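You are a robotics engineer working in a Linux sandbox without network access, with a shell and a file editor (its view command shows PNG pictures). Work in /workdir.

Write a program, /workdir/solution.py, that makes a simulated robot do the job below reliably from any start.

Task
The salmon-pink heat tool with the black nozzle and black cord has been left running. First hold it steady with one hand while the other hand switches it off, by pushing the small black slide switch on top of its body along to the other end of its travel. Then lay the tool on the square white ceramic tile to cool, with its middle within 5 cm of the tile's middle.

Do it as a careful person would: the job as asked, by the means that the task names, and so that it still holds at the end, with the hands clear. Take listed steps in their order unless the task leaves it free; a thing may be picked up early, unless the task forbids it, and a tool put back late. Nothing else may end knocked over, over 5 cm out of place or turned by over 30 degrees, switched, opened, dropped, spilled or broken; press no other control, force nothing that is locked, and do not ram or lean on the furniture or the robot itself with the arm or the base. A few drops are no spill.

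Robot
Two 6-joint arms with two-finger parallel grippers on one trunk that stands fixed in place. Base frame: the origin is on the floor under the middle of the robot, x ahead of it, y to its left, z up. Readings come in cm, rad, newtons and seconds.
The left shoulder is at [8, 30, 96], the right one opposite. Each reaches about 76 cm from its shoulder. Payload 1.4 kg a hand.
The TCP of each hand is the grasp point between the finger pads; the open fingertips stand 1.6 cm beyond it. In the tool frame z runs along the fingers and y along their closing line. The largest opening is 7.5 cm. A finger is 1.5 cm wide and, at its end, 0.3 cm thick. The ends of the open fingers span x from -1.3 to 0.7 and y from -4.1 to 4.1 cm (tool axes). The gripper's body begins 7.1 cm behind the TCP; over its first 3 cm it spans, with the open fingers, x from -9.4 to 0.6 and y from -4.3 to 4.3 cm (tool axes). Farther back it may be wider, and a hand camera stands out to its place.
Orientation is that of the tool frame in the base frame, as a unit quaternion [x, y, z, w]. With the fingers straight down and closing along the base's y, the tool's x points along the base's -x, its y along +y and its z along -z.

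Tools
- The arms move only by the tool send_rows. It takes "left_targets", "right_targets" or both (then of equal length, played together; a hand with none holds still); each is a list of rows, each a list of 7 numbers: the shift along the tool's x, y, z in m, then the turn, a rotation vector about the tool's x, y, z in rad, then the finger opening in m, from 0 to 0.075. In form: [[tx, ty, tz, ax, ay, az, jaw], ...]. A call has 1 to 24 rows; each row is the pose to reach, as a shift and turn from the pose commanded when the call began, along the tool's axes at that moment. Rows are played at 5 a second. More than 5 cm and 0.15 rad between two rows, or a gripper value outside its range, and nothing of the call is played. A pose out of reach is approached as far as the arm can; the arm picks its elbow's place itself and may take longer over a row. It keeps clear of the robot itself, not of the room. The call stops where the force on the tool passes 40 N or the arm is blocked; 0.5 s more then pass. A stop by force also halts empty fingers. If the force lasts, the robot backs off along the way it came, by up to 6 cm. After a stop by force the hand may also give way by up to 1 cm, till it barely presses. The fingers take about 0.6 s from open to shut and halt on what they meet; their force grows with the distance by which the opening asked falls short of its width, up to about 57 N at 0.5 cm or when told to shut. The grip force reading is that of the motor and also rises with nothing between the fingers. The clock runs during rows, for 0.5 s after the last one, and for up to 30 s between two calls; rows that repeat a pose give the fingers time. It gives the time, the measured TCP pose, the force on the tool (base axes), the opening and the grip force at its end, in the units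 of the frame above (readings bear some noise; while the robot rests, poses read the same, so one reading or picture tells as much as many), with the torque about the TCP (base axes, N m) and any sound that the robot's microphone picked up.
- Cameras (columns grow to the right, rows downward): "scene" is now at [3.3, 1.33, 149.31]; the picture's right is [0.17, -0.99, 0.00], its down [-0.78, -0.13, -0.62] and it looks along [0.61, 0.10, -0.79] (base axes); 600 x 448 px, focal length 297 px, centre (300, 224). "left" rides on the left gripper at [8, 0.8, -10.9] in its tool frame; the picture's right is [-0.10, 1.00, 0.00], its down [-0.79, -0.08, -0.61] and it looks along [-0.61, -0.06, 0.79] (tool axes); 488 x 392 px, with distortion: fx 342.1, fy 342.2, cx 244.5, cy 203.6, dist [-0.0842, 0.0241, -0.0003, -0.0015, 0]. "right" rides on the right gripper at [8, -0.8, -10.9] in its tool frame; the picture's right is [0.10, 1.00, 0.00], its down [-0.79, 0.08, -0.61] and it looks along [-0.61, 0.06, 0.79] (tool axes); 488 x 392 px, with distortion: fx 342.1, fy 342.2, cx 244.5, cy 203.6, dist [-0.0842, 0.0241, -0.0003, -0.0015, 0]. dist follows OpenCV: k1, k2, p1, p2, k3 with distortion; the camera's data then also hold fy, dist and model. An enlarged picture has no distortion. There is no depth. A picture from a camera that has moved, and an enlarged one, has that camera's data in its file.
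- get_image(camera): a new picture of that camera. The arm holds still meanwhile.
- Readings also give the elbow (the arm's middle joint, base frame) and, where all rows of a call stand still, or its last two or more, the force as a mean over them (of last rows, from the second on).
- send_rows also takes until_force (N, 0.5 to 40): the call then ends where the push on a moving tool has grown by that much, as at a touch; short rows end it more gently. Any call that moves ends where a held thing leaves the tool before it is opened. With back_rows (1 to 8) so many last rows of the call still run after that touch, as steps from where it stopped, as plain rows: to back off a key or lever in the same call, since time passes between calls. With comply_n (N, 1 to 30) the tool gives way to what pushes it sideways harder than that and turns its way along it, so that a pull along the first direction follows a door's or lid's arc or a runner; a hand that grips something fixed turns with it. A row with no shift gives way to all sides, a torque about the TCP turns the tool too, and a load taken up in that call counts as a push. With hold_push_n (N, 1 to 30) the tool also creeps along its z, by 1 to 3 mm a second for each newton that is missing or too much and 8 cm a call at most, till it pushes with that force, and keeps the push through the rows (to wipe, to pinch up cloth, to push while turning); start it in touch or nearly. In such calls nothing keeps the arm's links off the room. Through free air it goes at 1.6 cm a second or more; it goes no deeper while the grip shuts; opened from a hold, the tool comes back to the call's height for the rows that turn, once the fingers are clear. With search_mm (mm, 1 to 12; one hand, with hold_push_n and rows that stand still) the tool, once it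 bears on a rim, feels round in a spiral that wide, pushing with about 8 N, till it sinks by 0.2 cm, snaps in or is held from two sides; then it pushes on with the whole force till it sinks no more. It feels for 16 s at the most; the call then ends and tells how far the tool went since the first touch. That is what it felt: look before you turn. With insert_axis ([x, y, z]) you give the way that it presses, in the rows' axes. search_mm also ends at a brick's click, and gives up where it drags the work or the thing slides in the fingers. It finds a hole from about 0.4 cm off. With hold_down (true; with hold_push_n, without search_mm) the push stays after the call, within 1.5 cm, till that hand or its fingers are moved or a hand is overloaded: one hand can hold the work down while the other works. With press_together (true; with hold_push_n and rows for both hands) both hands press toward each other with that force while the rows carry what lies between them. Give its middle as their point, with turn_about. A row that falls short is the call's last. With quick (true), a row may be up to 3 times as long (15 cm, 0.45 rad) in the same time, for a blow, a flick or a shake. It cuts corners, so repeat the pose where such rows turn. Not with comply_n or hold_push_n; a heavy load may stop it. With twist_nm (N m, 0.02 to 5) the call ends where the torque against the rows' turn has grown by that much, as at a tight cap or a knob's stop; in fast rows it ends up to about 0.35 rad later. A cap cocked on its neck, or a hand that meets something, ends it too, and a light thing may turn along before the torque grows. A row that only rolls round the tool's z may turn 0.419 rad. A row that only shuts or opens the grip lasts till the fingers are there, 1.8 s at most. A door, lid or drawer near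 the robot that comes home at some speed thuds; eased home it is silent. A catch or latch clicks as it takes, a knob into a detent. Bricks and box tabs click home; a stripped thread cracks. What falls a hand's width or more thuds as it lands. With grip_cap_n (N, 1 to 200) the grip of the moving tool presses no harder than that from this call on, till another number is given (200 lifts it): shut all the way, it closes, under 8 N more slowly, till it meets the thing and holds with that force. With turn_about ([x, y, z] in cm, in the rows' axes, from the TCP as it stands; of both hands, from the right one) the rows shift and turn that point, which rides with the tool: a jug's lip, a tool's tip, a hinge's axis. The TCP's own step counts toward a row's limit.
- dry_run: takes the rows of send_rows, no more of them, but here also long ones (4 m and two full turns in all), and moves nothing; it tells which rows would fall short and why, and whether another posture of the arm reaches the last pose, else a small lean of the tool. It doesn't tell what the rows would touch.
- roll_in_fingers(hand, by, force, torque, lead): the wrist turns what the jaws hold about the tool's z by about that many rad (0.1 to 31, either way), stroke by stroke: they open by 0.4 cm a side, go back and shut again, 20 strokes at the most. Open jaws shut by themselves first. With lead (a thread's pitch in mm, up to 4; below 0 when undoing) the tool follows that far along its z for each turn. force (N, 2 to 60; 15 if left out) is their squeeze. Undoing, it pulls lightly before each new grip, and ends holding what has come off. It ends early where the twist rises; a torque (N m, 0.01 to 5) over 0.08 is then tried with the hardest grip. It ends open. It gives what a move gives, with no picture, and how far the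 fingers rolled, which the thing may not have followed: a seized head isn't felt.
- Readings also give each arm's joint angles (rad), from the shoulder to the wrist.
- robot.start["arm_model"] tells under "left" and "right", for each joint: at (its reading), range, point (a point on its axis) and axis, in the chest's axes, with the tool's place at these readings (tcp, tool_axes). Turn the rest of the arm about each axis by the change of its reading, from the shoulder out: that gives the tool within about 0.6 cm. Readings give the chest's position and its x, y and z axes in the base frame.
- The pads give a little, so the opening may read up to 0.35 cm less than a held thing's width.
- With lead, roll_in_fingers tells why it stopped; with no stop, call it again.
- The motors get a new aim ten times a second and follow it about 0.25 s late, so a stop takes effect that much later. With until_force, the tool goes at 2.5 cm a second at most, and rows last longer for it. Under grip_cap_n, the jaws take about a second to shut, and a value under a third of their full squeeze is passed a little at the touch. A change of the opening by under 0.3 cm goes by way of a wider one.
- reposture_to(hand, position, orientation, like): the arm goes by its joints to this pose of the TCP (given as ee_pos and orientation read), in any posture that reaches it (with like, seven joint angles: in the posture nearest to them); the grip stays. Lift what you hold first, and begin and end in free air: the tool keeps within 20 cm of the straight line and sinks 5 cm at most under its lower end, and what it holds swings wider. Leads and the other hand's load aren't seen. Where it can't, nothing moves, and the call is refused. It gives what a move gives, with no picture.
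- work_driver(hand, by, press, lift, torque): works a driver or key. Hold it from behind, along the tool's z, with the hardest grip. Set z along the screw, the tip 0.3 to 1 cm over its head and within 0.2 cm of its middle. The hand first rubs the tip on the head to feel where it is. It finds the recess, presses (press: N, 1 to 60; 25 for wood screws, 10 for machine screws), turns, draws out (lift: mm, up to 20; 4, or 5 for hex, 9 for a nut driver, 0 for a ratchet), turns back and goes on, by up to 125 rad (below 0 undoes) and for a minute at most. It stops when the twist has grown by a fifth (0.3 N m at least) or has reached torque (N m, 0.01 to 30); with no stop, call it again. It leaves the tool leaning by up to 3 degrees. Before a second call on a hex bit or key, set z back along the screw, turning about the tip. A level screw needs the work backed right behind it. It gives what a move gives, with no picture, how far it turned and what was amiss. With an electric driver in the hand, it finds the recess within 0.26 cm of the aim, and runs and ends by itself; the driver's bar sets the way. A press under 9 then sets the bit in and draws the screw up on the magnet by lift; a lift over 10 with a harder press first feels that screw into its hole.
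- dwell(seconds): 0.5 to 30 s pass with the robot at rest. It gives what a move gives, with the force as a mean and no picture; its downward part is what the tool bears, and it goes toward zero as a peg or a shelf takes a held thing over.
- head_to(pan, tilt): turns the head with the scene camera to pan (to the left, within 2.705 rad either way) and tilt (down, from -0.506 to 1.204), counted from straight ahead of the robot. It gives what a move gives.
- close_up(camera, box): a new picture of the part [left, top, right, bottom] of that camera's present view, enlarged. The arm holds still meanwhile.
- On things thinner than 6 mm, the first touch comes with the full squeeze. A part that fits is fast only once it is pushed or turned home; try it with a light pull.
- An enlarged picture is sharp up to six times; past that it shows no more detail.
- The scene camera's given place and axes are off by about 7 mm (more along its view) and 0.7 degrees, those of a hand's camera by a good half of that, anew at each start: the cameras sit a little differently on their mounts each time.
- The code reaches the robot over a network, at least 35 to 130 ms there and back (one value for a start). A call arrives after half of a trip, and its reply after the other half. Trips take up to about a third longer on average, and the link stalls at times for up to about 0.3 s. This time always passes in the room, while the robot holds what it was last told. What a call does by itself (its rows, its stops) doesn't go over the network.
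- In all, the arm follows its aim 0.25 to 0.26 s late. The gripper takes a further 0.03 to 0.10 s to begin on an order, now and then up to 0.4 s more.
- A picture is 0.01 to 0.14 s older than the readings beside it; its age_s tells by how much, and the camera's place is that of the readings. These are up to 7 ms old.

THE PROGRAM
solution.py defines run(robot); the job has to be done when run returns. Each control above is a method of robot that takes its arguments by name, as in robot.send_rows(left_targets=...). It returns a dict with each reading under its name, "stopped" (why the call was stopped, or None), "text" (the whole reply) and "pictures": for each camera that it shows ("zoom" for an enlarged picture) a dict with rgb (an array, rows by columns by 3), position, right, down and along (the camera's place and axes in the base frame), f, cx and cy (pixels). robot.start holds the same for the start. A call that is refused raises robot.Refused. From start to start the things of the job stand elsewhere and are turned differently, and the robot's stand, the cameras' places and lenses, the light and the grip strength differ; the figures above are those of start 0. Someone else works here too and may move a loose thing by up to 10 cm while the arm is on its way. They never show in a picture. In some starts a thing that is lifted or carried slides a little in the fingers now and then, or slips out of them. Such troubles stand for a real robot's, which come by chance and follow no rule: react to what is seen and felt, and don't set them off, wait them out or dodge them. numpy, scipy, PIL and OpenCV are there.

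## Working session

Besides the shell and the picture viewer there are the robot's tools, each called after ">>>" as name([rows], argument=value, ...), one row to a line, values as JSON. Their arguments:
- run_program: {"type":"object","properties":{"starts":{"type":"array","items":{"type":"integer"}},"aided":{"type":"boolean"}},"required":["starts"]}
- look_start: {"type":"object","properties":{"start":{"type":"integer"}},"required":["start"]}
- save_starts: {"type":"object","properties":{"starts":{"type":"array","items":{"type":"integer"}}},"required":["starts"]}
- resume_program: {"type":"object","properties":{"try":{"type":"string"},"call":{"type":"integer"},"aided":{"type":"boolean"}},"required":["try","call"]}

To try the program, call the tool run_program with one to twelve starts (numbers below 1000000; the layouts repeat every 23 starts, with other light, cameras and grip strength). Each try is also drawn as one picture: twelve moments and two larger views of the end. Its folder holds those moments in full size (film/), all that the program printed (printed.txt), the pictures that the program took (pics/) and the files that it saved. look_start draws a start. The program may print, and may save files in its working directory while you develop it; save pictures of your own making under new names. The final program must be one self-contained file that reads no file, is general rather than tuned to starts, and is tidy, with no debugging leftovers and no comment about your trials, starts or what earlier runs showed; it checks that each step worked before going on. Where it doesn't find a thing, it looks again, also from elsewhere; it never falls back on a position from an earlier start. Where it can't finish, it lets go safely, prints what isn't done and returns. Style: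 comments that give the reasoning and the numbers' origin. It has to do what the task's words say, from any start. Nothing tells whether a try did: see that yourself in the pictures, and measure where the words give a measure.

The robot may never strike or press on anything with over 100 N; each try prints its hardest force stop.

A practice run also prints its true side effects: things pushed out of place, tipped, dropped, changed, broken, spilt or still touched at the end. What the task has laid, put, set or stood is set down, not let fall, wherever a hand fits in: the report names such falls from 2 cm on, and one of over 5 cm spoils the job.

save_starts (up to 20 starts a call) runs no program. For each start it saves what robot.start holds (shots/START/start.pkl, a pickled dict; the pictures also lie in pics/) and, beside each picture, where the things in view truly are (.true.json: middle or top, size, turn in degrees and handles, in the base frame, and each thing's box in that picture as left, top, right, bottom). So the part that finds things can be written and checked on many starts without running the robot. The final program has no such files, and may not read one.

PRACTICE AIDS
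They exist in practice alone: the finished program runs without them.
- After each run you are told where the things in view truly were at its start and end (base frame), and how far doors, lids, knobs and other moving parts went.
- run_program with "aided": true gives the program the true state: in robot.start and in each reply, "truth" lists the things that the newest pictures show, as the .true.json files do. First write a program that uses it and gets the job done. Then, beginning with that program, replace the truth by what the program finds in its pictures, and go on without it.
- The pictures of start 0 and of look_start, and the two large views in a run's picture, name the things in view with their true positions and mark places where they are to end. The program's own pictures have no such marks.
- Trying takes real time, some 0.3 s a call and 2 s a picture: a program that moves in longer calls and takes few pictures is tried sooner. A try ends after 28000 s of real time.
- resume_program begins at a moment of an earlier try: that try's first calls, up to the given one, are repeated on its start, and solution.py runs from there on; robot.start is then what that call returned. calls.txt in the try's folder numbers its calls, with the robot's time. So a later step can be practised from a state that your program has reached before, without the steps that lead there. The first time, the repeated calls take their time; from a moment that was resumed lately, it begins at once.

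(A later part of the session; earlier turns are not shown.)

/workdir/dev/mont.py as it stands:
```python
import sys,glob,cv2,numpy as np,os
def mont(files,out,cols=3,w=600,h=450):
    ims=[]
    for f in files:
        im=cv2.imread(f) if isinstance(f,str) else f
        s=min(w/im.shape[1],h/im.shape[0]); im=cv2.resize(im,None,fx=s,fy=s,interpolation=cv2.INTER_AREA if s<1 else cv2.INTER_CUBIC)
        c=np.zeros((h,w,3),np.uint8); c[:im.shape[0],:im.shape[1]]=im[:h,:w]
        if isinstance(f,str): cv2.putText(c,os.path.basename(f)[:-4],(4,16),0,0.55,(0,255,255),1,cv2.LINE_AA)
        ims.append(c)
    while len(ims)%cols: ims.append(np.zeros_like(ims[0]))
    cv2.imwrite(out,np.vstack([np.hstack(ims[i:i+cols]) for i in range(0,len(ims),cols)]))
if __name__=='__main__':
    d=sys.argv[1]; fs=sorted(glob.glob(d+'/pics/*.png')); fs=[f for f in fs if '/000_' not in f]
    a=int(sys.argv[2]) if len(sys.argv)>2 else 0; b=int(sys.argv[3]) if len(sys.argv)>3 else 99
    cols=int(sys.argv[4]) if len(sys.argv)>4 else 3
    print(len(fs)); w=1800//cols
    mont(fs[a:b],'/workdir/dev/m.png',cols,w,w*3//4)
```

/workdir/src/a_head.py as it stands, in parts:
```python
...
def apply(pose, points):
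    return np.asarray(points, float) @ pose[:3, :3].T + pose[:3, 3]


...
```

>>> run_program(starts=[3,0,4], aided=true)

```text
start 3: the program ran to its end; ended at 140 s after 102 calls; force stops 0; side effects: none; picture: runs/011_start3/film.png
truly, at the start (base frame, cm): craft heat tool middle [56.5, 14.1, 78.4], turned -1.0 degrees; drying tile top [63.8, -12.5, 76.7], turned -32.0 degrees; printed box card middle [59.3, 38.0, 76.2], turned -108.0 degrees; pale paper offcut middle [63.2, 33.8, 76.0], its own corners [[63.2, 35.7, 76.0], [62.3, 32.6, 76.0], [63.3, 32.2, 76.0], [63.9, 34.8, 76.0]], 100% lying open; kraft paper offcut middle [64.0, 34.0, 76.0], its own corners [[63.4, 35.8, 76.0], [62.9, 32.5, 76.0], [64.8, 32.1, 76.0], [65.1, 35.6, 76.0]], 100% lying open; white paper sliver middle [64.4, 36.1, 76.2], its own corners [[63.7, 36.5, 76.3], [63.4, 36.2, 76.3], [65.2, 35.5, 76.2], [65.3, 36.0, 76.2]], 100% lying open; kraft paper offcut middle [64.4, 37.5, 76.2], its own corners [[63.5, 38.3, 76.2], [63.7, 37.5, 76.2], [65.2, 36.1, 76.2], [65.2, 37.9, 76.2]], 100% lying open; ceramic drying tile middle [63.8, -12.5, 76.3], turned -32.0 degrees; red painted card middle [72.7, 36.7, 77.0], turned -4.0 degrees; dyed paper sheet middle [74.4, 32.3, 77.0], its own corners [[68.9, 33.5, 76.5], [70.5, 28.4, 76.5], [80.0, 31.2, 77.6], [78.2, 36.1, 77.5]], 100% lying open; red tape runner middle [81.9, 32.0, 76.6], turned -90.0 degrees; blue marker middle [82.2, 39.7, 76.8], turned -86.0 degrees; grey craft mat middle [70.0, 60.0, 76.1], turned -90.0 degrees
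truly, at the end (base frame, cm): craft heat tool middle [63.6, -12.7, 79.2], turned 22.0 degrees; heat tool switch middle [65.3, -12.1, 81.9], slid to 0.0 (shut 0.0, open 0.9); drying tile top [63.8, -12.5, 76.7], turned -32.0 degrees; printed box card middle [59.3, 38.0, 76.2], turned -108.0 degrees; kraft paper offcut middle [64.0, 34.0, 76.0], its own corners [[63.4, 35.8, 76.0], [62.9, 32.5, 76.0], [64.8, 32.1, 76.0], [65.1, 35.6, 76.0]], 100% lying open; dyed paper strip middle [68.9, 44.4, 76.5], its own corners [[65.6, 42.4, 76.7], [66.6, 40.9, 76.9], [72.3, 46.5, 76.2], [72.3, 46.5, 76.2]], 100% lying open; ceramic drying tile middle [63.8, -12.5, 76.3], turned -32.0 degrees
truly, parts that move: heat tool switch slides from 0 (shut) to 9 (open) mm: 9 at the start, -0 to 9 on the way, 0 at the end; inner tile bottom flap turns from 180 (shut) to 0 (open) degrees: 12.1 at the start, 12.1 to 12.1 on the way, 12.1 at the end
The left hand takes the tool.
The tool is switched off.
The right hand takes the tool.
Done: the heat tool is off and lies on the tile.

start 0: the program ran to its end; ended at 116 s after 78 calls; force stops 0; side effects: offcut white on the floor; picture: runs/011_start0/film.png
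truly, at the start (base frame, cm): craft heat tool middle [63.8, 14.6, 78.5], turned 82.0 degrees; drying tile top [62.1, -8.9, 76.7], turned 38.0 degrees; printed box card middle [64.3, 38.0, 76.2], turned -108.0 degrees; pale paper offcut middle [68.2, 33.8, 76.0], its own corners [[68.1, 35.6, 76.0], [67.3, 32.6, 76.0], [68.4, 32.1, 76.0], [68.9, 34.8, 76.0]], 100% lying open; kraft paper offcut middle [69.0, 34.0, 76.0], its own corners [[68.3, 35.8, 76.0], [67.9, 32.5, 76.0], [69.8, 32.1, 76.0], [70.1, 35.6, 76.0]], 100% lying open; ceramic drying tile middle [62.1, -8.9, 76.3], turned 38.0 degrees; red painted card middle [77.7, 36.7, 77.0], turned -4.0 degrees; dyed paper sheet middle [79.4, 32.3, 76.8], its own corners [[73.8, 33.5, 76.5], [75.5, 28.4, 76.0], [85.0, 31.2, 77.2], [83.1, 36.1, 77.5]], 100% lying open
truly, at the end (base frame, cm): craft heat tool middle [62.5, -9.2, 79.2], turned 109.0 degrees; heat tool switch middle [62.0, -7.4, 81.9], slid to 0.0 (shut 0.0, open 0.9); drying tile top [62.1, -8.9, 76.7], turned 38.0 degrees; printed box card middle [64.3, 38.0, 76.2], turned -108.0 degrees; kraft paper offcut middle [69.0, 34.0, 76.0], its own corners [[68.3, 35.7, 76.0], [67.9, 32.4, 76.0], [69.8, 32.1, 76.0], [70.0, 35.6, 76.0]], 100% lying open; ceramic drying tile middle [62.1, -8.9, 76.3], turned 38.0 degrees
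truly, parts that move: heat tool switch slides from 0 (shut) to 9 (open) mm: 9 at the start, -0 to 9 on the way, 0 at the end
The left hand takes the tool.
The tool is switched off.
Done: the heat tool is off and lies on the tile.

start 4: the program ran to its end; ended at 1042 s after 792 calls; force stops 0; side effects: none; picture: runs/011_start4/film.png
truly, at the start (base frame, cm): craft heat tool middle [51.8, 17.1, 78.4], turned -160.0 degrees; drying tile top [44.9, -6.8, 76.7], turned -16.0 degrees; printed box card middle [54.3, 33.0, 76.2], turned -108.0 degrees; pale paper offcut middle [58.2, 28.8, 76.0], its own corners [[58.2, 30.7, 76.0], [57.3, 27.6, 76.0], [58.3, 27.2, 76.0], [58.9, 29.8, 76.0]], 100% lying open; kraft paper offcut middle [59.0, 29.0, 76.0], its own corners [[58.4, 30.8, 76.0], [57.9, 27.5, 76.0], [59.8, 27.1, 76.0], [60.1, 30.6, 76.0]], 100% lying open; white paper sliver middle [59.4, 31.1, 76.2], its own corners [[58.7, 31.5, 76.3], [58.4, 31.2, 76.3], [60.2, 30.5, 76.2], [60.3, 31.0, 76.2]], 100% lying open; kraft paper offcut middle [59.4, 32.5, 76.2], its own corners [[58.5, 33.3, 76.2], [58.7, 32.5, 76.2], [60.2, 31.1, 76.2], [60.2, 32.9, 76.2]], 100% lying open; ceramic drying tile middle [44.9, -6.8, 76.3], turned -16.0 degrees; dyed paper strip middle [63.9, 39.4, 76.5], its own corners [[60.6, 37.4, 76.7], [61.6, 35.9, 76.9], [67.3, 41.5, 76.2], [67.3, 41.5, 76.2]], 100% lying open; red painted card middle [67.7, 31.7, 77.0], turned -4.0 degrees; wide paper strip middle [66.8, 40.2, 76.2], its own corners [[58.6, 43.1, 76.2], [58.1, 40.0, 76.2], [75.3, 37.4, 76.2], [75.2, 40.4, 76.2]], 100% lying open; dyed paper sheet middle [69.4, 27.3, 77.0], its own corners [[63.9, 28.5, 76.5], [65.5, 23.4, 76.5], [75.0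, 26.2, 77.6], [73.2, 31.1, 77.5]], 100% lying open; dyed paper strip middle [67.3, 41.6, 76.3], its own corners [[69.0, 44.9, 76.2], [64.2, 39.3, 76.5], [65.4, 38.1, 76.5], [70.4, 44.0, 76.2]], 100% lying open; glue bottle middle [66.6, 48.5, 78.1], turned 143.0 degrees; grey craft mat middle [65.0, 55.0, 76.1], turned -90.0 degrees; red tape runner middle [76.9, 27.0, 76.6], turned -90.0 degrees
truly, at the end (base frame, cm): craft heat tool middle [43.8, -6.8, 79.2], turned -89.0 degrees; heat tool switch middle [43.8, -8.7, 81.9], slid to 0.0 (shut 0.0, open 0.9); printed box card middle [54.3, 33.0, 76.2], turned -108.0 degrees; pale paper offcut middle [57.9, 28.9, 76.0], its own corners [[59.2, 30.3, 76.0], [56.4, 28.7, 76.0], [56.9, 27.6, 76.0], [59.1, 29.1, 76.0]], 100% lying open; white paper sliver middle [59.5, 31.3, 76.2], its own corners [[59.0, 32.0, 76.2], [58.6, 31.8, 76.2], [60.1, 30.6, 76.2], [60.3, 30.9, 76.2]], 100% lying open; ceramic drying tile middle [44.9, -6.8, 76.3], turned -16.0 degrees; kraft paper offcut middle [59.2, 28.0, 76.0], its own corners [[60.0, 29.7, 76.0], [57.4, 27.7, 76.0], [58.4, 26.1, 76.0], [61.1, 28.4, 76.0]], 100% lying open; dyed paper strip middle [63.9, 39.4, 76.5], its own corners [[60.6, 37.4, 76.7], [61.6, 35.9, 76.9], [67.3, 41.5, 76.2], [67.3, 41.5, 76.2]], 100% lying open; dyed paper strip middle [65.9, 42.1, 76.3], its own corners [[60.6, 40.4, 76.2], [61.2, 39.2, 76.3], [71.1, 43.5, 76.4], [70.7, 45.1, 76.3]], 100% lying open; glue bottle middle [66.6, 48.5, 78.1], turned 143.0 degrees; wide paper strip middle [66.8, 40.2, 76.2], its own corners [[58.6, 43.1, 76.2], [58.1, 40.0, 76.2], [75.3, 37.4, 76.2], [75.2, 40.4, 76.2]], 100% lying open; grey craft mat middle [65.0, 55.0, 76.1], turned -90.0 degrees; dyed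 paper strip middle [67.3, 41.6, 76.3], its own corners [[69.0, 44.9, 76.2], [64.2, 39.3, 76.5], [65.4, 38.1, 76.5], [70.4, 44.0, 76.2]], 100% lying open; bread tile middle [63.8, 60.8, 76.2], turned -91.0 degrees; red painted card middle [67.7, 31.7, 77.0], turned -4.0 degrees; dyed paper strip middle [69.6, 42.0, 76.2], its own corners [[71.7, 46.1, 76.2], [66.1, 38.9, 76.2], [67.6, 37.8, 76.2], [73.0, 45.2, 76.2]], 100% lying open
truly, parts that move: heat tool switch slides from 0 (shut) to 9 (open) mm: 9 at the start, 0 to 9 on the way, 0 at the end; inner tile right flap turns from 180 (shut) to 0 (open) degrees: 28.1 at the start, 28.1 to 28.1 on the way, 28.1 at the end; inner tile left flap turns from 180 (shut) to 0 (open) degrees: 16.1 at the start, 16.1 to 16.1 on the way, 16.1 at the end
The right hand takes the tool.
Setback: the switch did not move.
The right hand takes the tool.
Setback: the switch did not move.
The right hand takes the tool.
Setback: the switch did not move.
The right hand takes the tool.
Setback: the switch did not move.
The right hand takes the tool.
Setback: the switch did not move.
The right hand takes the tool.
Setback: the switch did not move.
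The right hand takes the tool.
Setback: the switch did not move.
The right hand takes the tool.
Setback: the switch did not move.
The right hand takes the tool.
Setback: the switch did not move.
The right hand takes the tool.
Setback: the left hand lost sight of the tool.
The right hand takes the tool.
The tool is switched off.
Done: the heat tool is off and lies on the tile.
```

```bash
cd /workdir; sed -n 1,95p runs/011_start4/debug.txt | cut -c1-150; grep -E "choose_push" runs/011_start4/debug.txt
```

```text
0s mount_error [ 0.09 -0.2  -0.2 ]
0s mount_error [ 0.55  0.24 -0.1 ]
11s clear_hands ok None
12s pic 6 ['scene']  T[51.8, 17.1, 78.4] y-160.0 t0
12s pic 7 ['zoom']  T[51.8, 17.1, 78.4] y-160.0 t0 sw0.9
12s locate_tool (53.4,17.6,78.4 y-161 t-1) mm0.008
12s find_switch (1.0, -1)
12s find_tile (45.9,-6.3,76.7 y-18 t0)
12s pic 8 ['zoom']  T[51.8, 17.1, 78.4] y-160.0 t0 sw0.9
12s find_tile (45.7,-6.2,76.7 y-18 t0)
12s survey ok (53.4,17.6,78.4 y-161 t0)
12s choose_grasp right[C x6 l45 r-10]
18s pic 10 ['right']  T[51.8, 17.1, 78.4] y-160.0 t0 sw0.9
18s mount_error [ 0.59  0.25 -0.08]
22s pic 13 ['right']  T[51.8, 17.1, 78.4] y-160.0 t0 sw0.9
22s locate_tool (51.7,18.0,79.1 y-161 t-0) mm0.010
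24s straight right at[45.3 15.  83.5] err[-0.  -0.   0.5] w7.49
24s pic 15 ['right']  T[51.8, 17.1, 78.4] y-160.0 t0 sw0.9
26s straight right at[45.8 15.6 79.8] err[-0.2 -0.2  0.4] w7.49
27s straight right at[46.  15.9 79.5] err[-0.2 -0.1  0.5] w7.49
28s take ok (51.6,17.8,78.9 y-161 t0)
28s pic 19 ['zoom']  T[51.9, 17.3, 78.4] y-162.0 t0 sw0.9
28s find_tile None
28s choose_place ('None', True)
28s move_on ok (51.6,17.8,78.9 y-161 t0)
31s straight right at[46.3 16.2 79.5] err[0.1 0.2 1.7] w4.86
31s pic 21 ['left']  T[52.1, 17.6, 78.4] y-162.0 t0 sw0.9
31s mount_error [-0.04 -0.23 -0.11]
33s choose_push <b90 l40 s75>
37s pic 25 ['left']  T[52.1, 17.6, 78.4] y-162.0 t0 sw0.9
37s locate_tool (50.9,18.7,80.2 y-164 t-2) mm0.006
39s straight left at[50.1 22.  88. ] err[0.  0.2 0.4] w0.0
39s pic 27 ['left']  T[52.1, 17.6, 78.4] y-162.0 t0 sw0.9
39s locate_tool (51.0,18.3,79.9 y-165 t-2) mm0.007
39s find_switch (0.68, 5)
41s straight left at[52.2 20.1 85.3] err[0.  0.1 0.4] w0.0
42s straight left at[52.4 20.1 85.2] err[0.2 0.2 0.6] w0.0
44s straight left at[52.4 19.9 83.2] err[0.2 0.2 0.7] w0.0
45s straight left at[52.4 19.8 82.7] err[0.2 0.1 0.7] w0.0
46s straight left at[52.5 19.8 82.1] err[0.3 0.2 0.6] w0.0
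47s straight left at[52.5 19.8 81.8] err[0.3 0.2 0.8] w0.0
48s straight left at[52.5 19.8 81.8] err[0.3 0.3 1.3] w0.0
49s straight left at[52.5 19.8 81.8] err[0.7 0.3 1.3] w0.0
50s straight left at[52.5 19.8 81.8] err[1.1 0.4 1.3] w0.0
51s straight left at[52.4 19.8 81.8] err[1.4 0.5 1.3] w0.0
52s straight left at[52.4 19.8 81.9] err[1.8 0.5 1.3] w0.0
53s straight left at[52.4 19.7 81.9] err[2.1 0.6 1.4] w0.0
54s straight left at[52.2 19.7 81.9] err[2.3 0.7 1.4] w0.0
55s straight left at[52.9 20.  84.2] err[-0.  -0.1  0.3] w0.0
57s straight left at[50.3 21.2 86.8] err[ 0.1 -0.2 -0.5] w0.0
57s pic 43 ['left']  T[52.2, 17.6, 78.4] y-162.0 t0 sw0.9
57s locate_tool (51.3,18.4,79.7 y-165 t-2) mm0.006
57s find_switch (0.76, 5)
59s straight left at[52.2 20.2 85.1] err[-0.2  0.1  0.4] w0.0
60s straight left at[52.4 20.1 84.8] err[-0.2  0.1  0.5] w0.0
62s straight left at[52.9 19.9 83.1] err[0.3 0.1 0.8] w0.0
63s straight left at[53.  19.9 82.6] err[0.3 0.2 0.8] w0.0
64s straight left at[53.  19.9 82.2] err[0.3 0.2 0.8] w0.0
65s straight left at[53.  19.8 81.9] err[0.3 0.1 1. ] w0.0
66s straight left at[53.  19.8 81.8] err[0.3 0.2 1.5] w0.0
67s straight left at[53.  19.8 81.8] err[0.7 0.2 1.5] w0.0
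68s straight left at[53.  19.8 81.8] err[1.1 0.2 1.5] w0.0
69s straight left at[52.9 19.8 81.9] err[1.5 0.2 1.5] w0.0
70s straight left at[52.9 19.8 81.9] err[1.8 0.2 1.6] w0.0
71s straight left at[52.8 19.8 81.9] err[2.2 0.2 1.6] w0.0
72s straight left at[52.8 19.8 81.9] err[2.4 0.3 1.6] w0.0
74s straight left at[53.4 20.  84.4] err[-0.1 -0.1  0.5] w0.0
75s straight left at[50.5 21.2 86.6] err[-0.  -0.3 -0.4] w0.0
75s pic 59 ['left']  T[52.2, 17.7, 78.4] y-162.0 t0 sw0.9
75s locate_tool (51.5,18.3,79.6 y-166 t-1) mm0.006
75s find_switch (0.88, 6)
77s straight left at[52.2 20.1 85. ] err[-0.3  0.1  0.4] w0.0
78s straight left at[52.5 20.1 84.7] err[-0.2  0.1  0.5] w0.0
80s straight left at[53.  19.9 83.1] err[0.2 0.2 0.9] w0.0
81s straight left at[53.  19.8 82.5] err[0.2 0.1 0.7] w0.0
82s straight left at[53.  19.8 82. ] err[0.3 0.1 0.8] w0.0
83s straight left at[53.  19.8 81.9] err[0.3 0.2 1.2] w0.0
84s straight left at[53.  19.8 81.9] err[0.6 0.2 1.2] w0.0
85s straight left at[53.  19.8 81.9] err[1.  0.2 1.2] w0.0
86s straight left at[52.9 19.8 81.9] err[1.4 0.2 1.2] w0.0
87s straight left at[52.9 19.8 82. ] err[1.7 0.3 1.3] w0.0
88s straight left at[52.8 19.8 82. ] err[2.1 0.3 1.3] w0.0
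89s straight left at[52.7 19.8 82. ] err[2.3 0.3 1.3] w0.0
91s straight left at[53.4 20.  84.5] err[-0.  -0.1  0.5] w0.0
92s straight left at[50.7 21.3 86.5] err[ 0.  -0.2 -0.4] w0.0
92s pic 74 ['left']  T[52.3, 17.7, 78.4] y-162.0 t0 sw0.9
92s locate_tool (51.8,18.2,79.4 y-167 t-0) mm0.007
92s find_switch (0.96, 4)
92s switch_off SETBACK the switch did not move
94s straight left at[49.6 24.2 90. ] err[ 0.1 -0.1 -0.4] w0.0
101s straight right at[46.5 16.2 79.7] err[0.1 0.  0.2] w4.86
101s peek before open
101s pic 80 ['zoom']  T[52.2, 17.6, 78.4] y-162.0 t1 sw0.9
102s peek after open
102s pic 82 ['zoom']  T[52.1, 17.6, 78.5] y-161.0 t0 sw0.9
33s choose_push <b90 l40 s75>
133s choose_push <b90 l40 s45>
244s choose_push <b45 l30 s60>
337s choose_push <b45 l40 s90>
432s choose_push <b45 l40 s30>
526s choose_push <b45 l40 s60>
621s choose_push <b90 l40 s105>
720s choose_push <b60 l40 s105>
813s choose_push <b90 l20 s75>
909s choose_push <b60 l60 s105>
980s choose_push <b60 l30 s30>
```

View /workdir/runs/011_start0/film.png

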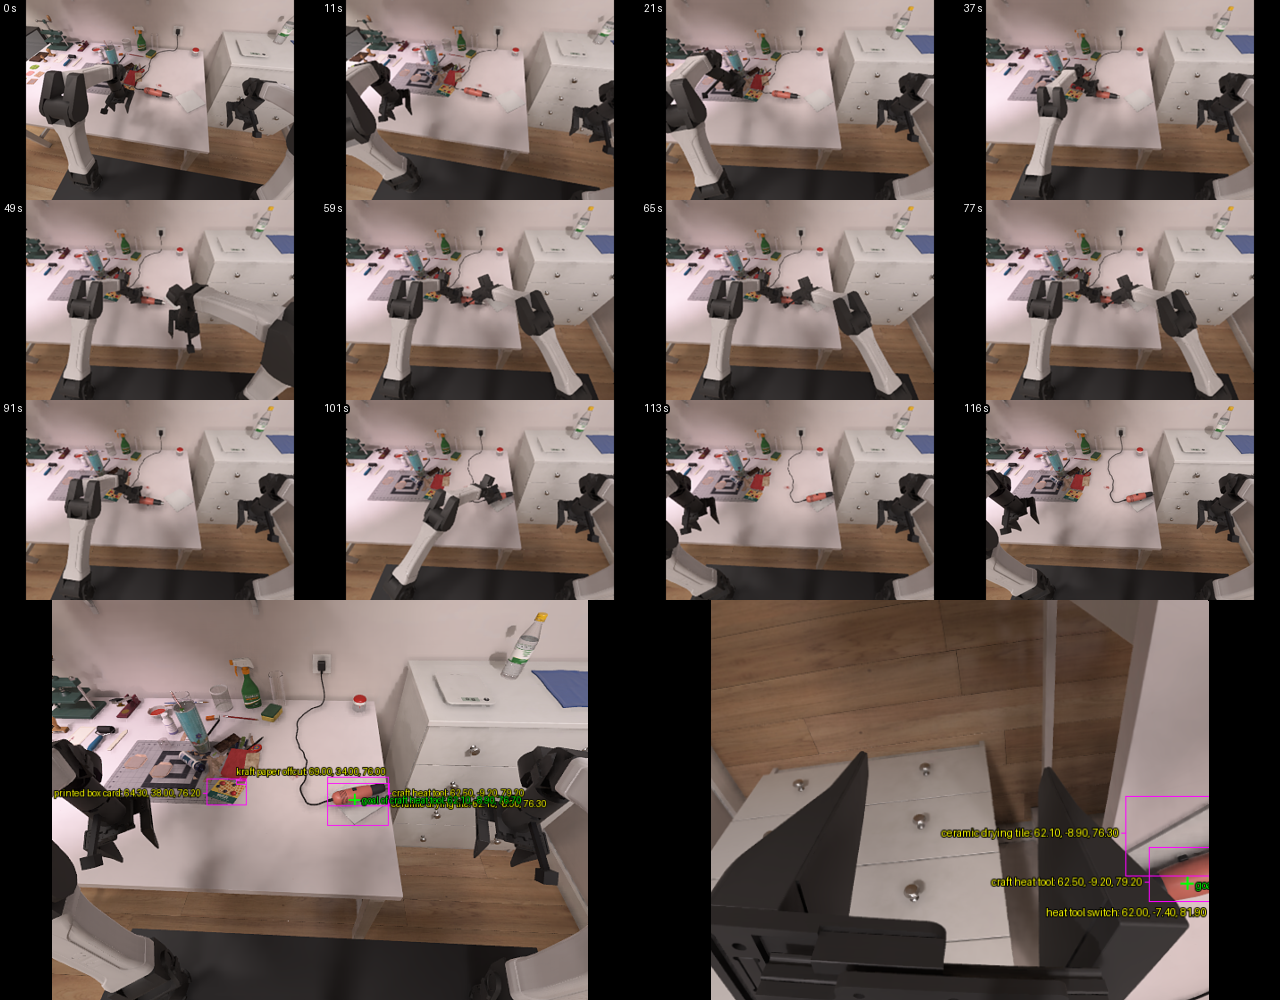

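```bash
cd /workdir; sed -n 24,46p runs/011_start4/calls.txt | cut -c1-160; cat > solution.py <<'EOF'
import numpy as np
from scipy.spatial.transform import Rotation
def run(robot):
    r=robot.start; out=[]
    R=Rotation.from_quat(r['left_orientation']); d=R.inv().apply([np.cos(np.radians(-165)),np.sin(np.radians(-165)),0])*0.004
    def show(r,t): out.append(f"{t} L{r['left_ee_pos']} F{r['left_wrist_force']} M{r['left_moment']} rot{np.degrees((Rotation.from_quat(r['left_orientation'])*R.inv()).as_rotvec()).round(1)} R{r['right_ee_pos']} F{r['right_wrist_force']} {'click' in r['text']}")
    show(r,0)
    for i in range(14):
        r=robot.send_rows(left_targets=[[*map(float,d),0,0,0,0]]*2); show(r,round(0.4*(i+1),1))
        if i%3==1:
            p=robot.get_image(camera='left')
            out.append(str([(t['name'],t.get('centre'),t.get('yaw'),t.get('now')) for t in p['truth'] if 'heat' in t['name']]))
        if 'click' in r['text']: break
    robot.get_image(camera='right')
    open('debug.txt','w').write('\n'.join(out))
EOF
```

```text
24 36.9 s send_rows
25 37.0 s get_image
26 38.8 s send_rows
27 38.9 s get_image
28 40.8 s send_rows
29 41.8 s send_rows
30 43.6 s send_rows
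31 44.6 s send_rows
32 45.6 s send_rows
33 46.6 s send_rows
34 47.6 s send_rows
35 48.6 s send_rows
36 49.6 s send_rows
37 50.6 s send_rows
38 51.6 s send_rows
39 52.6 s send_rows
40 53.6 s send_rows
41 55.4 s send_rows
42 57.0 s send_rows
43 57.1 s get_image
44 58.9 s send_rows
45 59.9 s send_rows
46 61.7 s send_rows
```

>>> resume_program(try="runs/011_start4", call=34, aided=true)

```text
start 4: the program ran to its end; ended at 62 s after 20 calls; force stops 0; side effects: heat tool is still touched; picture: runs/012_start4/film.png
truly, at the start (base frame, cm): craft heat tool middle [51.8, 17.1, 78.4], turned -160.0 degrees; drying tile top [44.9, -6.8, 76.7], turned -16.0 degrees; printed box card middle [54.3, 33.0, 76.2], turned -108.0 degrees; pale paper offcut middle [58.2, 28.8, 76.0], its own corners [[58.2, 30.7, 76.0], [57.3, 27.6, 76.0], [58.3, 27.2, 76.0], [58.9, 29.8, 76.0]], 100% lying open; kraft paper offcut middle [59.0, 29.0, 76.0], its own corners [[58.4, 30.8, 76.0], [57.9, 27.5, 76.0], [59.8, 27.1, 76.0], [60.1, 30.6, 76.0]], 100% lying open; white paper sliver middle [59.4, 31.1, 76.2], its own corners [[58.7, 31.5, 76.3], [58.4, 31.2, 76.3], [60.2, 30.5, 76.2], [60.3, 31.0, 76.2]], 100% lying open; kraft paper offcut middle [59.4, 32.5, 76.2], its own corners [[58.5, 33.3, 76.2], [58.7, 32.5, 76.2], [60.2, 31.1, 76.2], [60.2, 32.9, 76.2]], 100% lying open; ceramic drying tile middle [44.9, -6.8, 76.3], turned -16.0 degrees; dyed paper strip middle [63.9, 39.4, 76.5], its own corners [[60.6, 37.4, 76.7], [61.6, 35.9, 76.9], [67.3, 41.5, 76.2], [67.3, 41.5, 76.2]], 100% lying open; red painted card middle [67.7, 31.7, 77.0], turned -4.0 degrees; wide paper strip middle [66.8, 40.2, 76.2], its own corners [[58.6, 43.1, 76.2],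 [58.1, 40.0, 76.2], [75.3, 37.4, 76.2], [75.2, 40.4, 76.2]], 100% lying open; dyed paper sheet middle [69.4, 27.3, 77.0], its own corners [[63.9, 28.5, 76.5], [65.5, 23.4, 76.5], [75.0, 26.2, 77.6], [73.2, 31.1, 77.5]], 100% lying open; dyed paper strip middle [67.3, 41.6, 76.3], its own corners [[69.0, 44.9, 76.2], [64.2, 39.3, 76.5], [65.4, 38.1, 76.5], [70.4, 44.0, 76.2]], 100% lying open; glue bottle middle [66.6, 48.5, 78.1], turned 143.0 degrees; grey craft mat middle [65.0, 55.0, 76.1], turned -90.0 degrees; red tape runner middle [76.9, 27.0, 76.6], turned -90.0 degrees
truly, at the end (base frame, cm): craft heat tool middle [52.2, 17.6, 78.4], turned -162.0 degrees; heat tool switch middle [51.3, 17.3, 81.2], slid to 0.9 (shut 0.0, open 0.9); pale paper offcut middle [58.2, 28.8, 76.0], its own corners [[58.2, 30.7, 76.0], [57.3, 27.6, 76.0], [58.3, 27.2, 76.0], [58.9, 29.8, 76.0]], 100% lying open; kraft paper offcut middle [59.0, 29.0, 76.0], its own corners [[58.4, 30.8, 76.0], [57.9, 27.5, 76.0], [59.8, 27.1, 76.0], [60.1, 30.6, 76.0]], 100% lying open; printed box card middle [54.3, 33.0, 76.2], turned -108.0 degrees; white paper sliver middle [59.4, 31.1, 76.2], its own corners [[58.7, 31.5, 76.3], [58.4, 31.2, 76.3], [60.2, 30.5, 76.2], [60.3, 31.0, 76.2]], 100% lying open; kraft paper offcut middle [59.4, 32.5, 76.2], its own corners [[58.5, 33.3, 76.2], [58.7, 32.5, 76.2], [60.2, 31.1, 76.2], [60.2, 32.9, 76.2]], 100% lying open; dyed paper sheet middle [69.4, 27.3, 77.0], its own corners [[63.9, 28.5, 76.5], [65.5, 23.4, 76.5], [75.0, 26.2, 77.6], [73.2, 31.1, 77.5]], 100% lying open; ceramic drying tile middle [44.9, -6.8, 76.3], turned -16.0 degrees; red painted card middle [67.7, 31.7, 77.0], turned -4.0 degrees; wide paper strip middle [66.8, 40.2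, 76.2], its own corners [[58.6, 43.1, 76.2], [58.1, 40.0, 76.2], [75.3, 37.4, 76.2], [75.2, 40.4, 76.2]], 100% lying open; dyed paper strip middle [65.9, 42.1, 76.3], its own corners [[60.6, 40.4, 76.2], [61.2, 39.2, 76.3], [71.1, 43.5, 76.4], [70.7, 45.1, 76.3]], 100% lying open; red tape runner middle [76.9, 27.0, 76.6], turned -90.0 degrees; heat tool cord middle [76.8, 4.7, 78.1]; black fineliner pen middle [80.1, 27.7, 76.6], turned -118.0 degrees; white paint marker middle [79.6, 31.4, 76.8], turned -92.0 degrees
truly, parts that move: heat tool switch slides from 0 (shut) to 9 (open) mm: 9 at the start, 9 to 9 on the way, 9 at the end
```

```bash
cd /workdir; cat runs/012_start4/debug.txt; ls runs/012_start4/pics; cd dev; python3 -c "
from mont import mont
import glob
f=sorted(glob.glob('../runs/012_start4/pics/*.png'))
f=[x for x in f if '/000' not in x]
mont(['../runs/011_start4/pics/025_left.png','../runs/011_start4/pics/027_left.png']+f[-6:-5]+f[-3:],'m.png',3,600,480)"
```

```text
0 L[52.54, 19.8, 81.82] F[-1.2, 0.9, 3.3] M[0.1, 0.05, -0.04] rot[0. 0. 0.] R[46.41, 16.2, 79.53] F[-3.2, -4.7, 3.9] False
0.4 L[52.53, 19.78, 81.83] F[4.4, 1.6, 4.7] M[0.07, 0.07, -0.04] rot[-0.2 -0.5  0.3] R[46.42, 16.19, 79.52] F[-3.8, -3.8, 4.0] False
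0.8 L[52.5, 19.77, 81.85] F[5.8, 2.3, 4.8] M[0.1, 0.05, 0.0] rot[-0.2 -1.3  0.4] R[46.42, 16.19, 79.52] F[-3.7, -4.5, 4.5] False
[('craft heat tool', [52.2, 17.6, 78.4], -162.0, None), ('heat tool switch', [51.3, 17.3, 81.2], None, 0.9), ('heat tool cord', [76.8, 4.7, 78.1], None, None)]
1.2 L[52.43, 19.78, 81.86] F[5.5, 3.3, 3.8] M[0.05, 0.08, -0.03] rot[-0.2 -2.3  0.4] R[46.43, 16.18, 79.52] F[-3.7, -3.7, 4.4] False
1.6 L[52.39, 19.76, 81.88] F[5.7, 2.3, 3.2] M[-0.01, 0.03, -0.03] rot[-0.2 -3.1  0.5] R[46.43, 16.18, 79.52] F[-4.0, -4.4, 4.9] False
2.0 L[52.32, 19.73, 81.86] F[6.6, 2.2, 3.1] M[0.01, -0.05, -0.04] rot[-0.2 -3.9  0.6] R[46.43, 16.18, 79.52] F[-3.0, -4.6, 3.9] False
[('craft heat tool', [52.2, 17.6, 78.4], -162.0, None), ('heat tool switch', [51.3, 17.3, 81.2], None, 0.9), ('heat tool cord', [76.8, 4.7, 78.1], None, None)]
2.4 L[52.16, 19.72, 81.89] F[6.0, 2.7, 3.0] M[-0.02, -0.06, -0.05] rot[-0.2 -4.4  0.7] R[46.43, 16.18, 79.52] F[-2.4, -4.4, 5.0] False
2.8 L[51.81, 19.66, 81.88] F[5.5, 3.9, 2.0] M[-0.02, -0.08, -0.04] rot[-0.2 -4.5  0.8] R[46.44, 16.18, 79.52] F[-3.3, -4.3, 4.4] False
3.2 L[51.42, 19.6, 81.81] F[6.1, 3.6, 3.0] M[-0.07, -0.07, -0.03] rot[-0.2 -4.3  0.9] R[46.44, 16.19, 79.52] F[-3.5, -3.6, 3.6] False
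[('craft heat tool', [52.2, 17.6, 78.4], -162.0, None), ('heat tool switch', [51.3, 17.3, 81.2], None, 0.9), ('heat tool cord', [76.8, 4.7, 78.1], None, None)]
3.6 L[50.96, 19.54, 81.77] F[5.9, 4.4, 1.8] M[-0.06, -0.08, -0.04] rot[-0.2 -4.3  0.9] R[46.44, 16.19, 79.53] F[-3.4, -4.7, 4.4] False
4.0 L[50.57, 19.5, 81.68] F[6.3, 4.1, 1.8] M[-0.07, -0.06, -0.02] rot[-0.2 -4.1  0.9] R[46.44, 16.19, 79.52] F[-2.8, -3.9, 4.7] False
4.4 L[50.14, 19.4, 81.62] F[2.1, 3.3, 3.8] M[-0.08, -0.09, -0.05] rot[-0.1 -4.1  0.9] R[46.44, 16.19, 79.53] F[-3.6, -3.3, 3.5] False
[('craft heat tool', [52.2, 17.6, 78.4], -162.0, None), ('heat tool switch', [51.3, 17.3, 81.2], None, 0.9), ('heat tool cord', [76.8, 4.7, 78.1], None, None)]
4.8 L[49.76, 19.37, 81.59] F[6.2, 3.6, 1.8] M[-0.07, -0.08, -0.05] rot[-0.  -4.   1.1] R[46.45, 16.19, 79.53] F[-3.4, -3.7, 4.6] False
5.2 L[49.16, 19.24, 81.5] F[5.6, 4.5, 3.1] M[-0.08, -0.19, 0.11] rot[ 0.1 -3.4  1.1] R[46.45, 16.19, 79.53] F[-2.1, -3.5, 4.1] False
5.6 L[48.76, 19.23, 81.44] F[8.4, 4.5, 0.8] M[-0.06, -0.03, 0.01] rot[ 0.2 -3.4  1.1] R[46.45, 16.19, 79.52] F[-3.2, -4.1, 4.0] False
[('craft heat tool', [52.2, 17.6, 78.4], -162.0, None), ('heat tool switch', [51.3, 17.3, 81.2], None, 0.9), ('heat tool cord', [76.8, 4.7, 78.1], None, None)]046_left.json
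046_left.png
050_left.json
050_left.png
055_left.json
055_left.png
059_left.json
059_left.png
064_left.json
064_left.png
065_right.json
065_right.png[ WARN:0@0.008] global loadsave.cpp:275 findDecoder imread_('../runs/011_start4/pics/025_left.png'): can't open/read file: check file path/integrity
Traceback (most recent call last):
  File "<string>", line 6, in <module>
    mont(['../runs/011_start4/pics/025_left.png','../runs/011_start4/pics/027_left.png']+f[-6:-5]+f[-3:],'m.png',3,600,480)
    ~~~~^^^^^^^^^^^^^^^^^^^^^^^^^^^^^^^^^^^^^^^^^^^^^^^^^^^^^^^^^^^^^^^^^^^^^^^^^^^^^^^^^^^^^^^^^^^^^^^^^^^^^^^^^^^^^^^^^^^
  File "/workdir/dev/mont.py", line 6, in mont
    s=min(w/im.shape[1],h/im.shape[0]); im=cv2.resize(im,None,fx=s,fy=s,interpolation=cv2.INTER_AREA if s<1 else cv2.INTER_CUBIC)
            ^^^^^^^^
AttributeError: 'NoneType' object has no attribute 'shape'
```

View /workdir/dev/m.png

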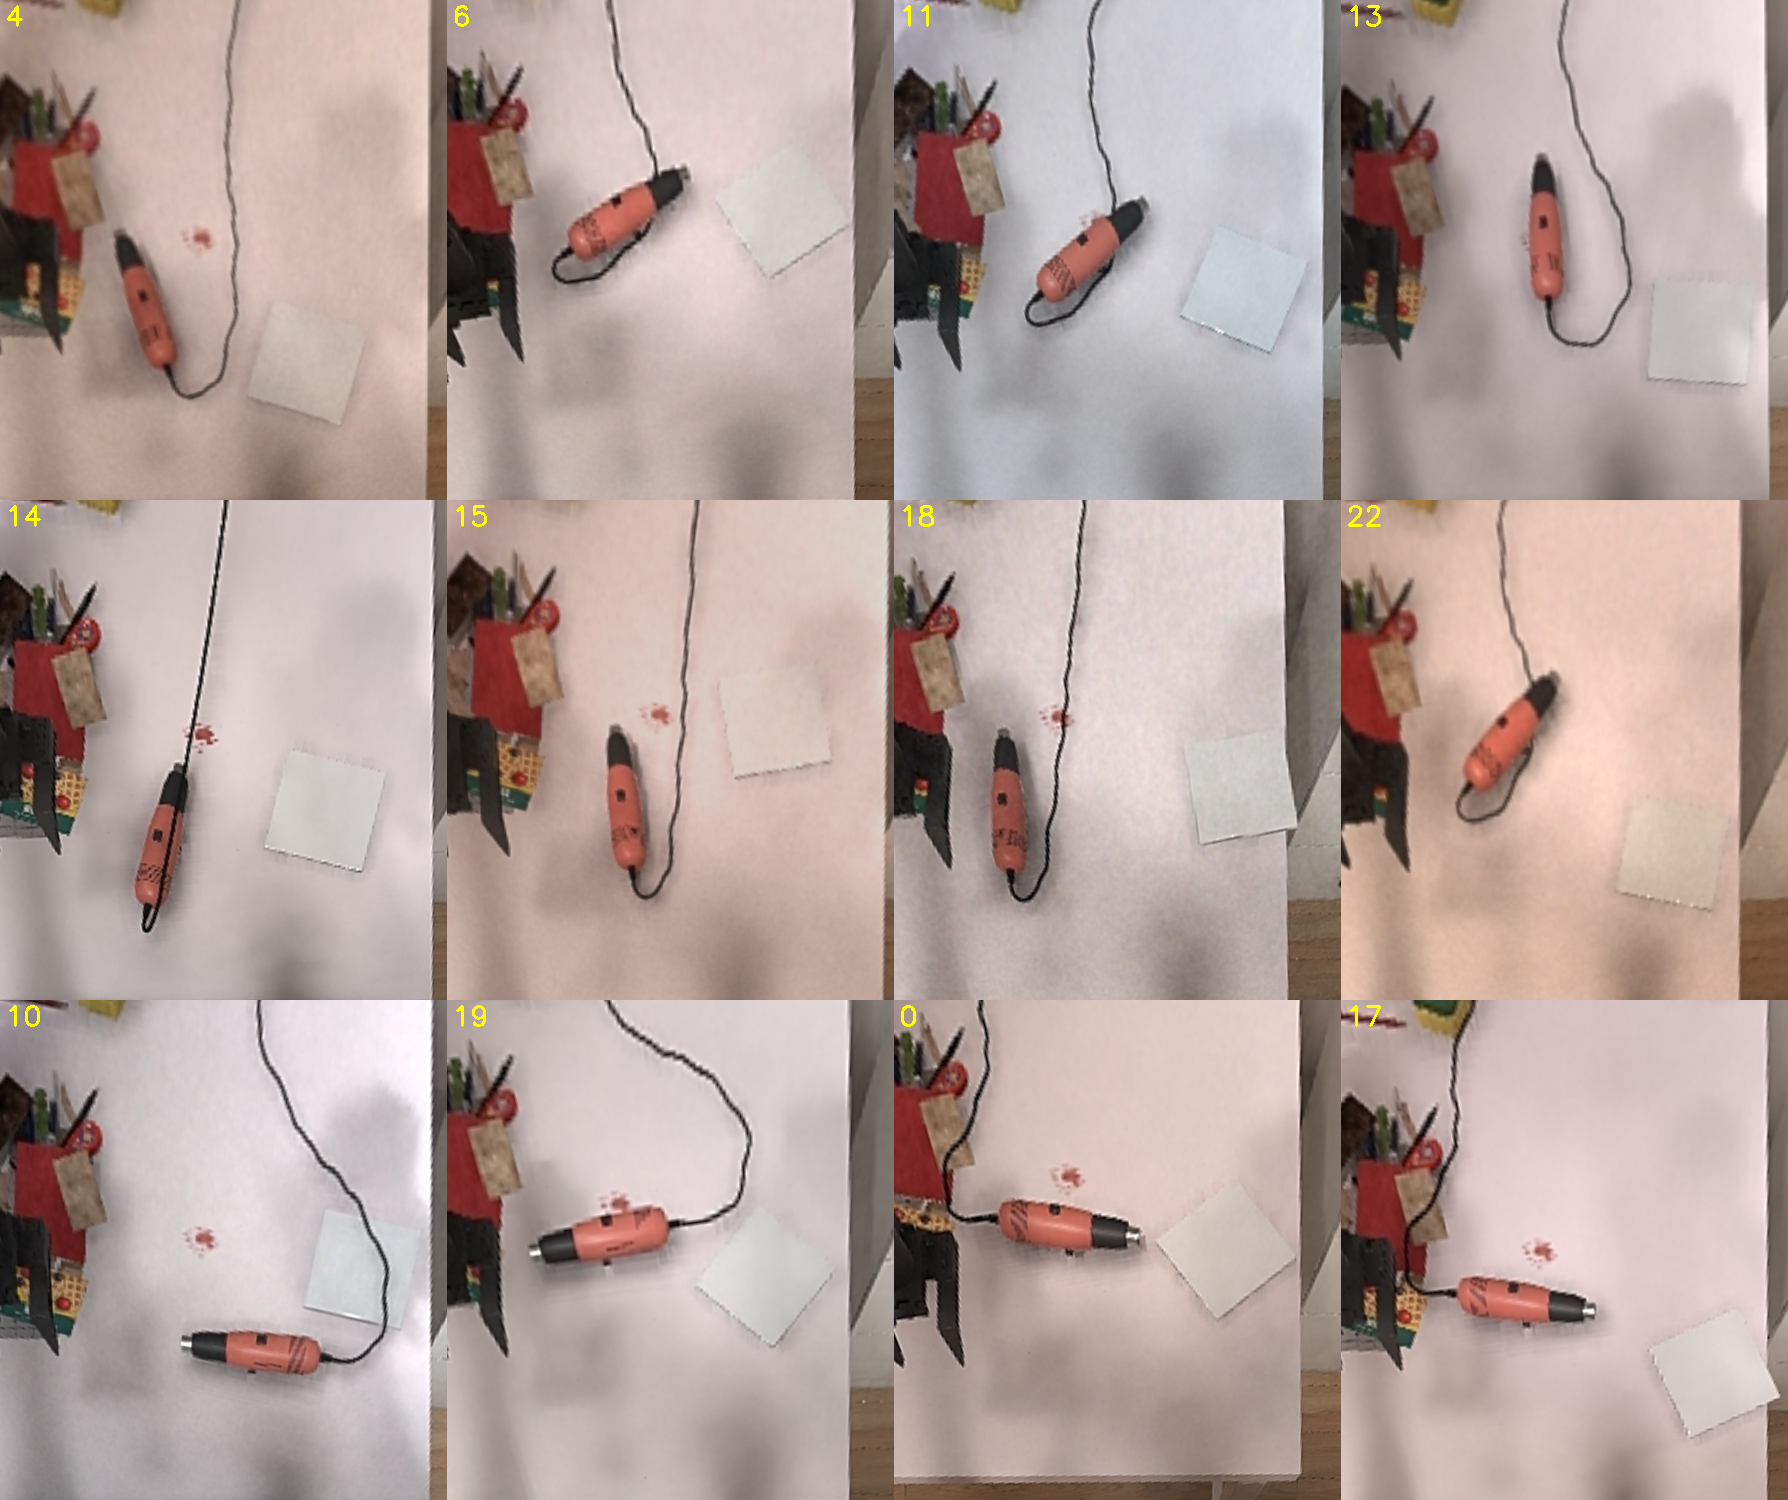

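```bash
cd /workdir/dev; ls ../runs/011_start4/pics | head -30 | tr '\n' ' '; python3 -c "
from mont import mont
import glob,cv2
f=sorted(glob.glob('../runs/012_start4/pics/*.png'))
mont([cv2.imread(x)[90:300,110:380] for x in f[:-1]]+f[-1:],'m.png',3,600,470)"
```

```text
000_left.json 000_left.png 000_right.json 000_right.png 000_scene.json 000_scene.png 008_scene.json 008_scene.png 009_zoom.json 009_zoom.png 010_zoom.json 010_zoom.png 013_right.json 013_right.png 016_right.json 016_right.png 019_right.json 019_right.png 023_zoom.json 023_zoom.png 026_left.json 026_left.png 031_left.json 031_left.png 033_left.json 033_left.png 052_left.json 052_left.png 071_left.json 071_left.png 
```

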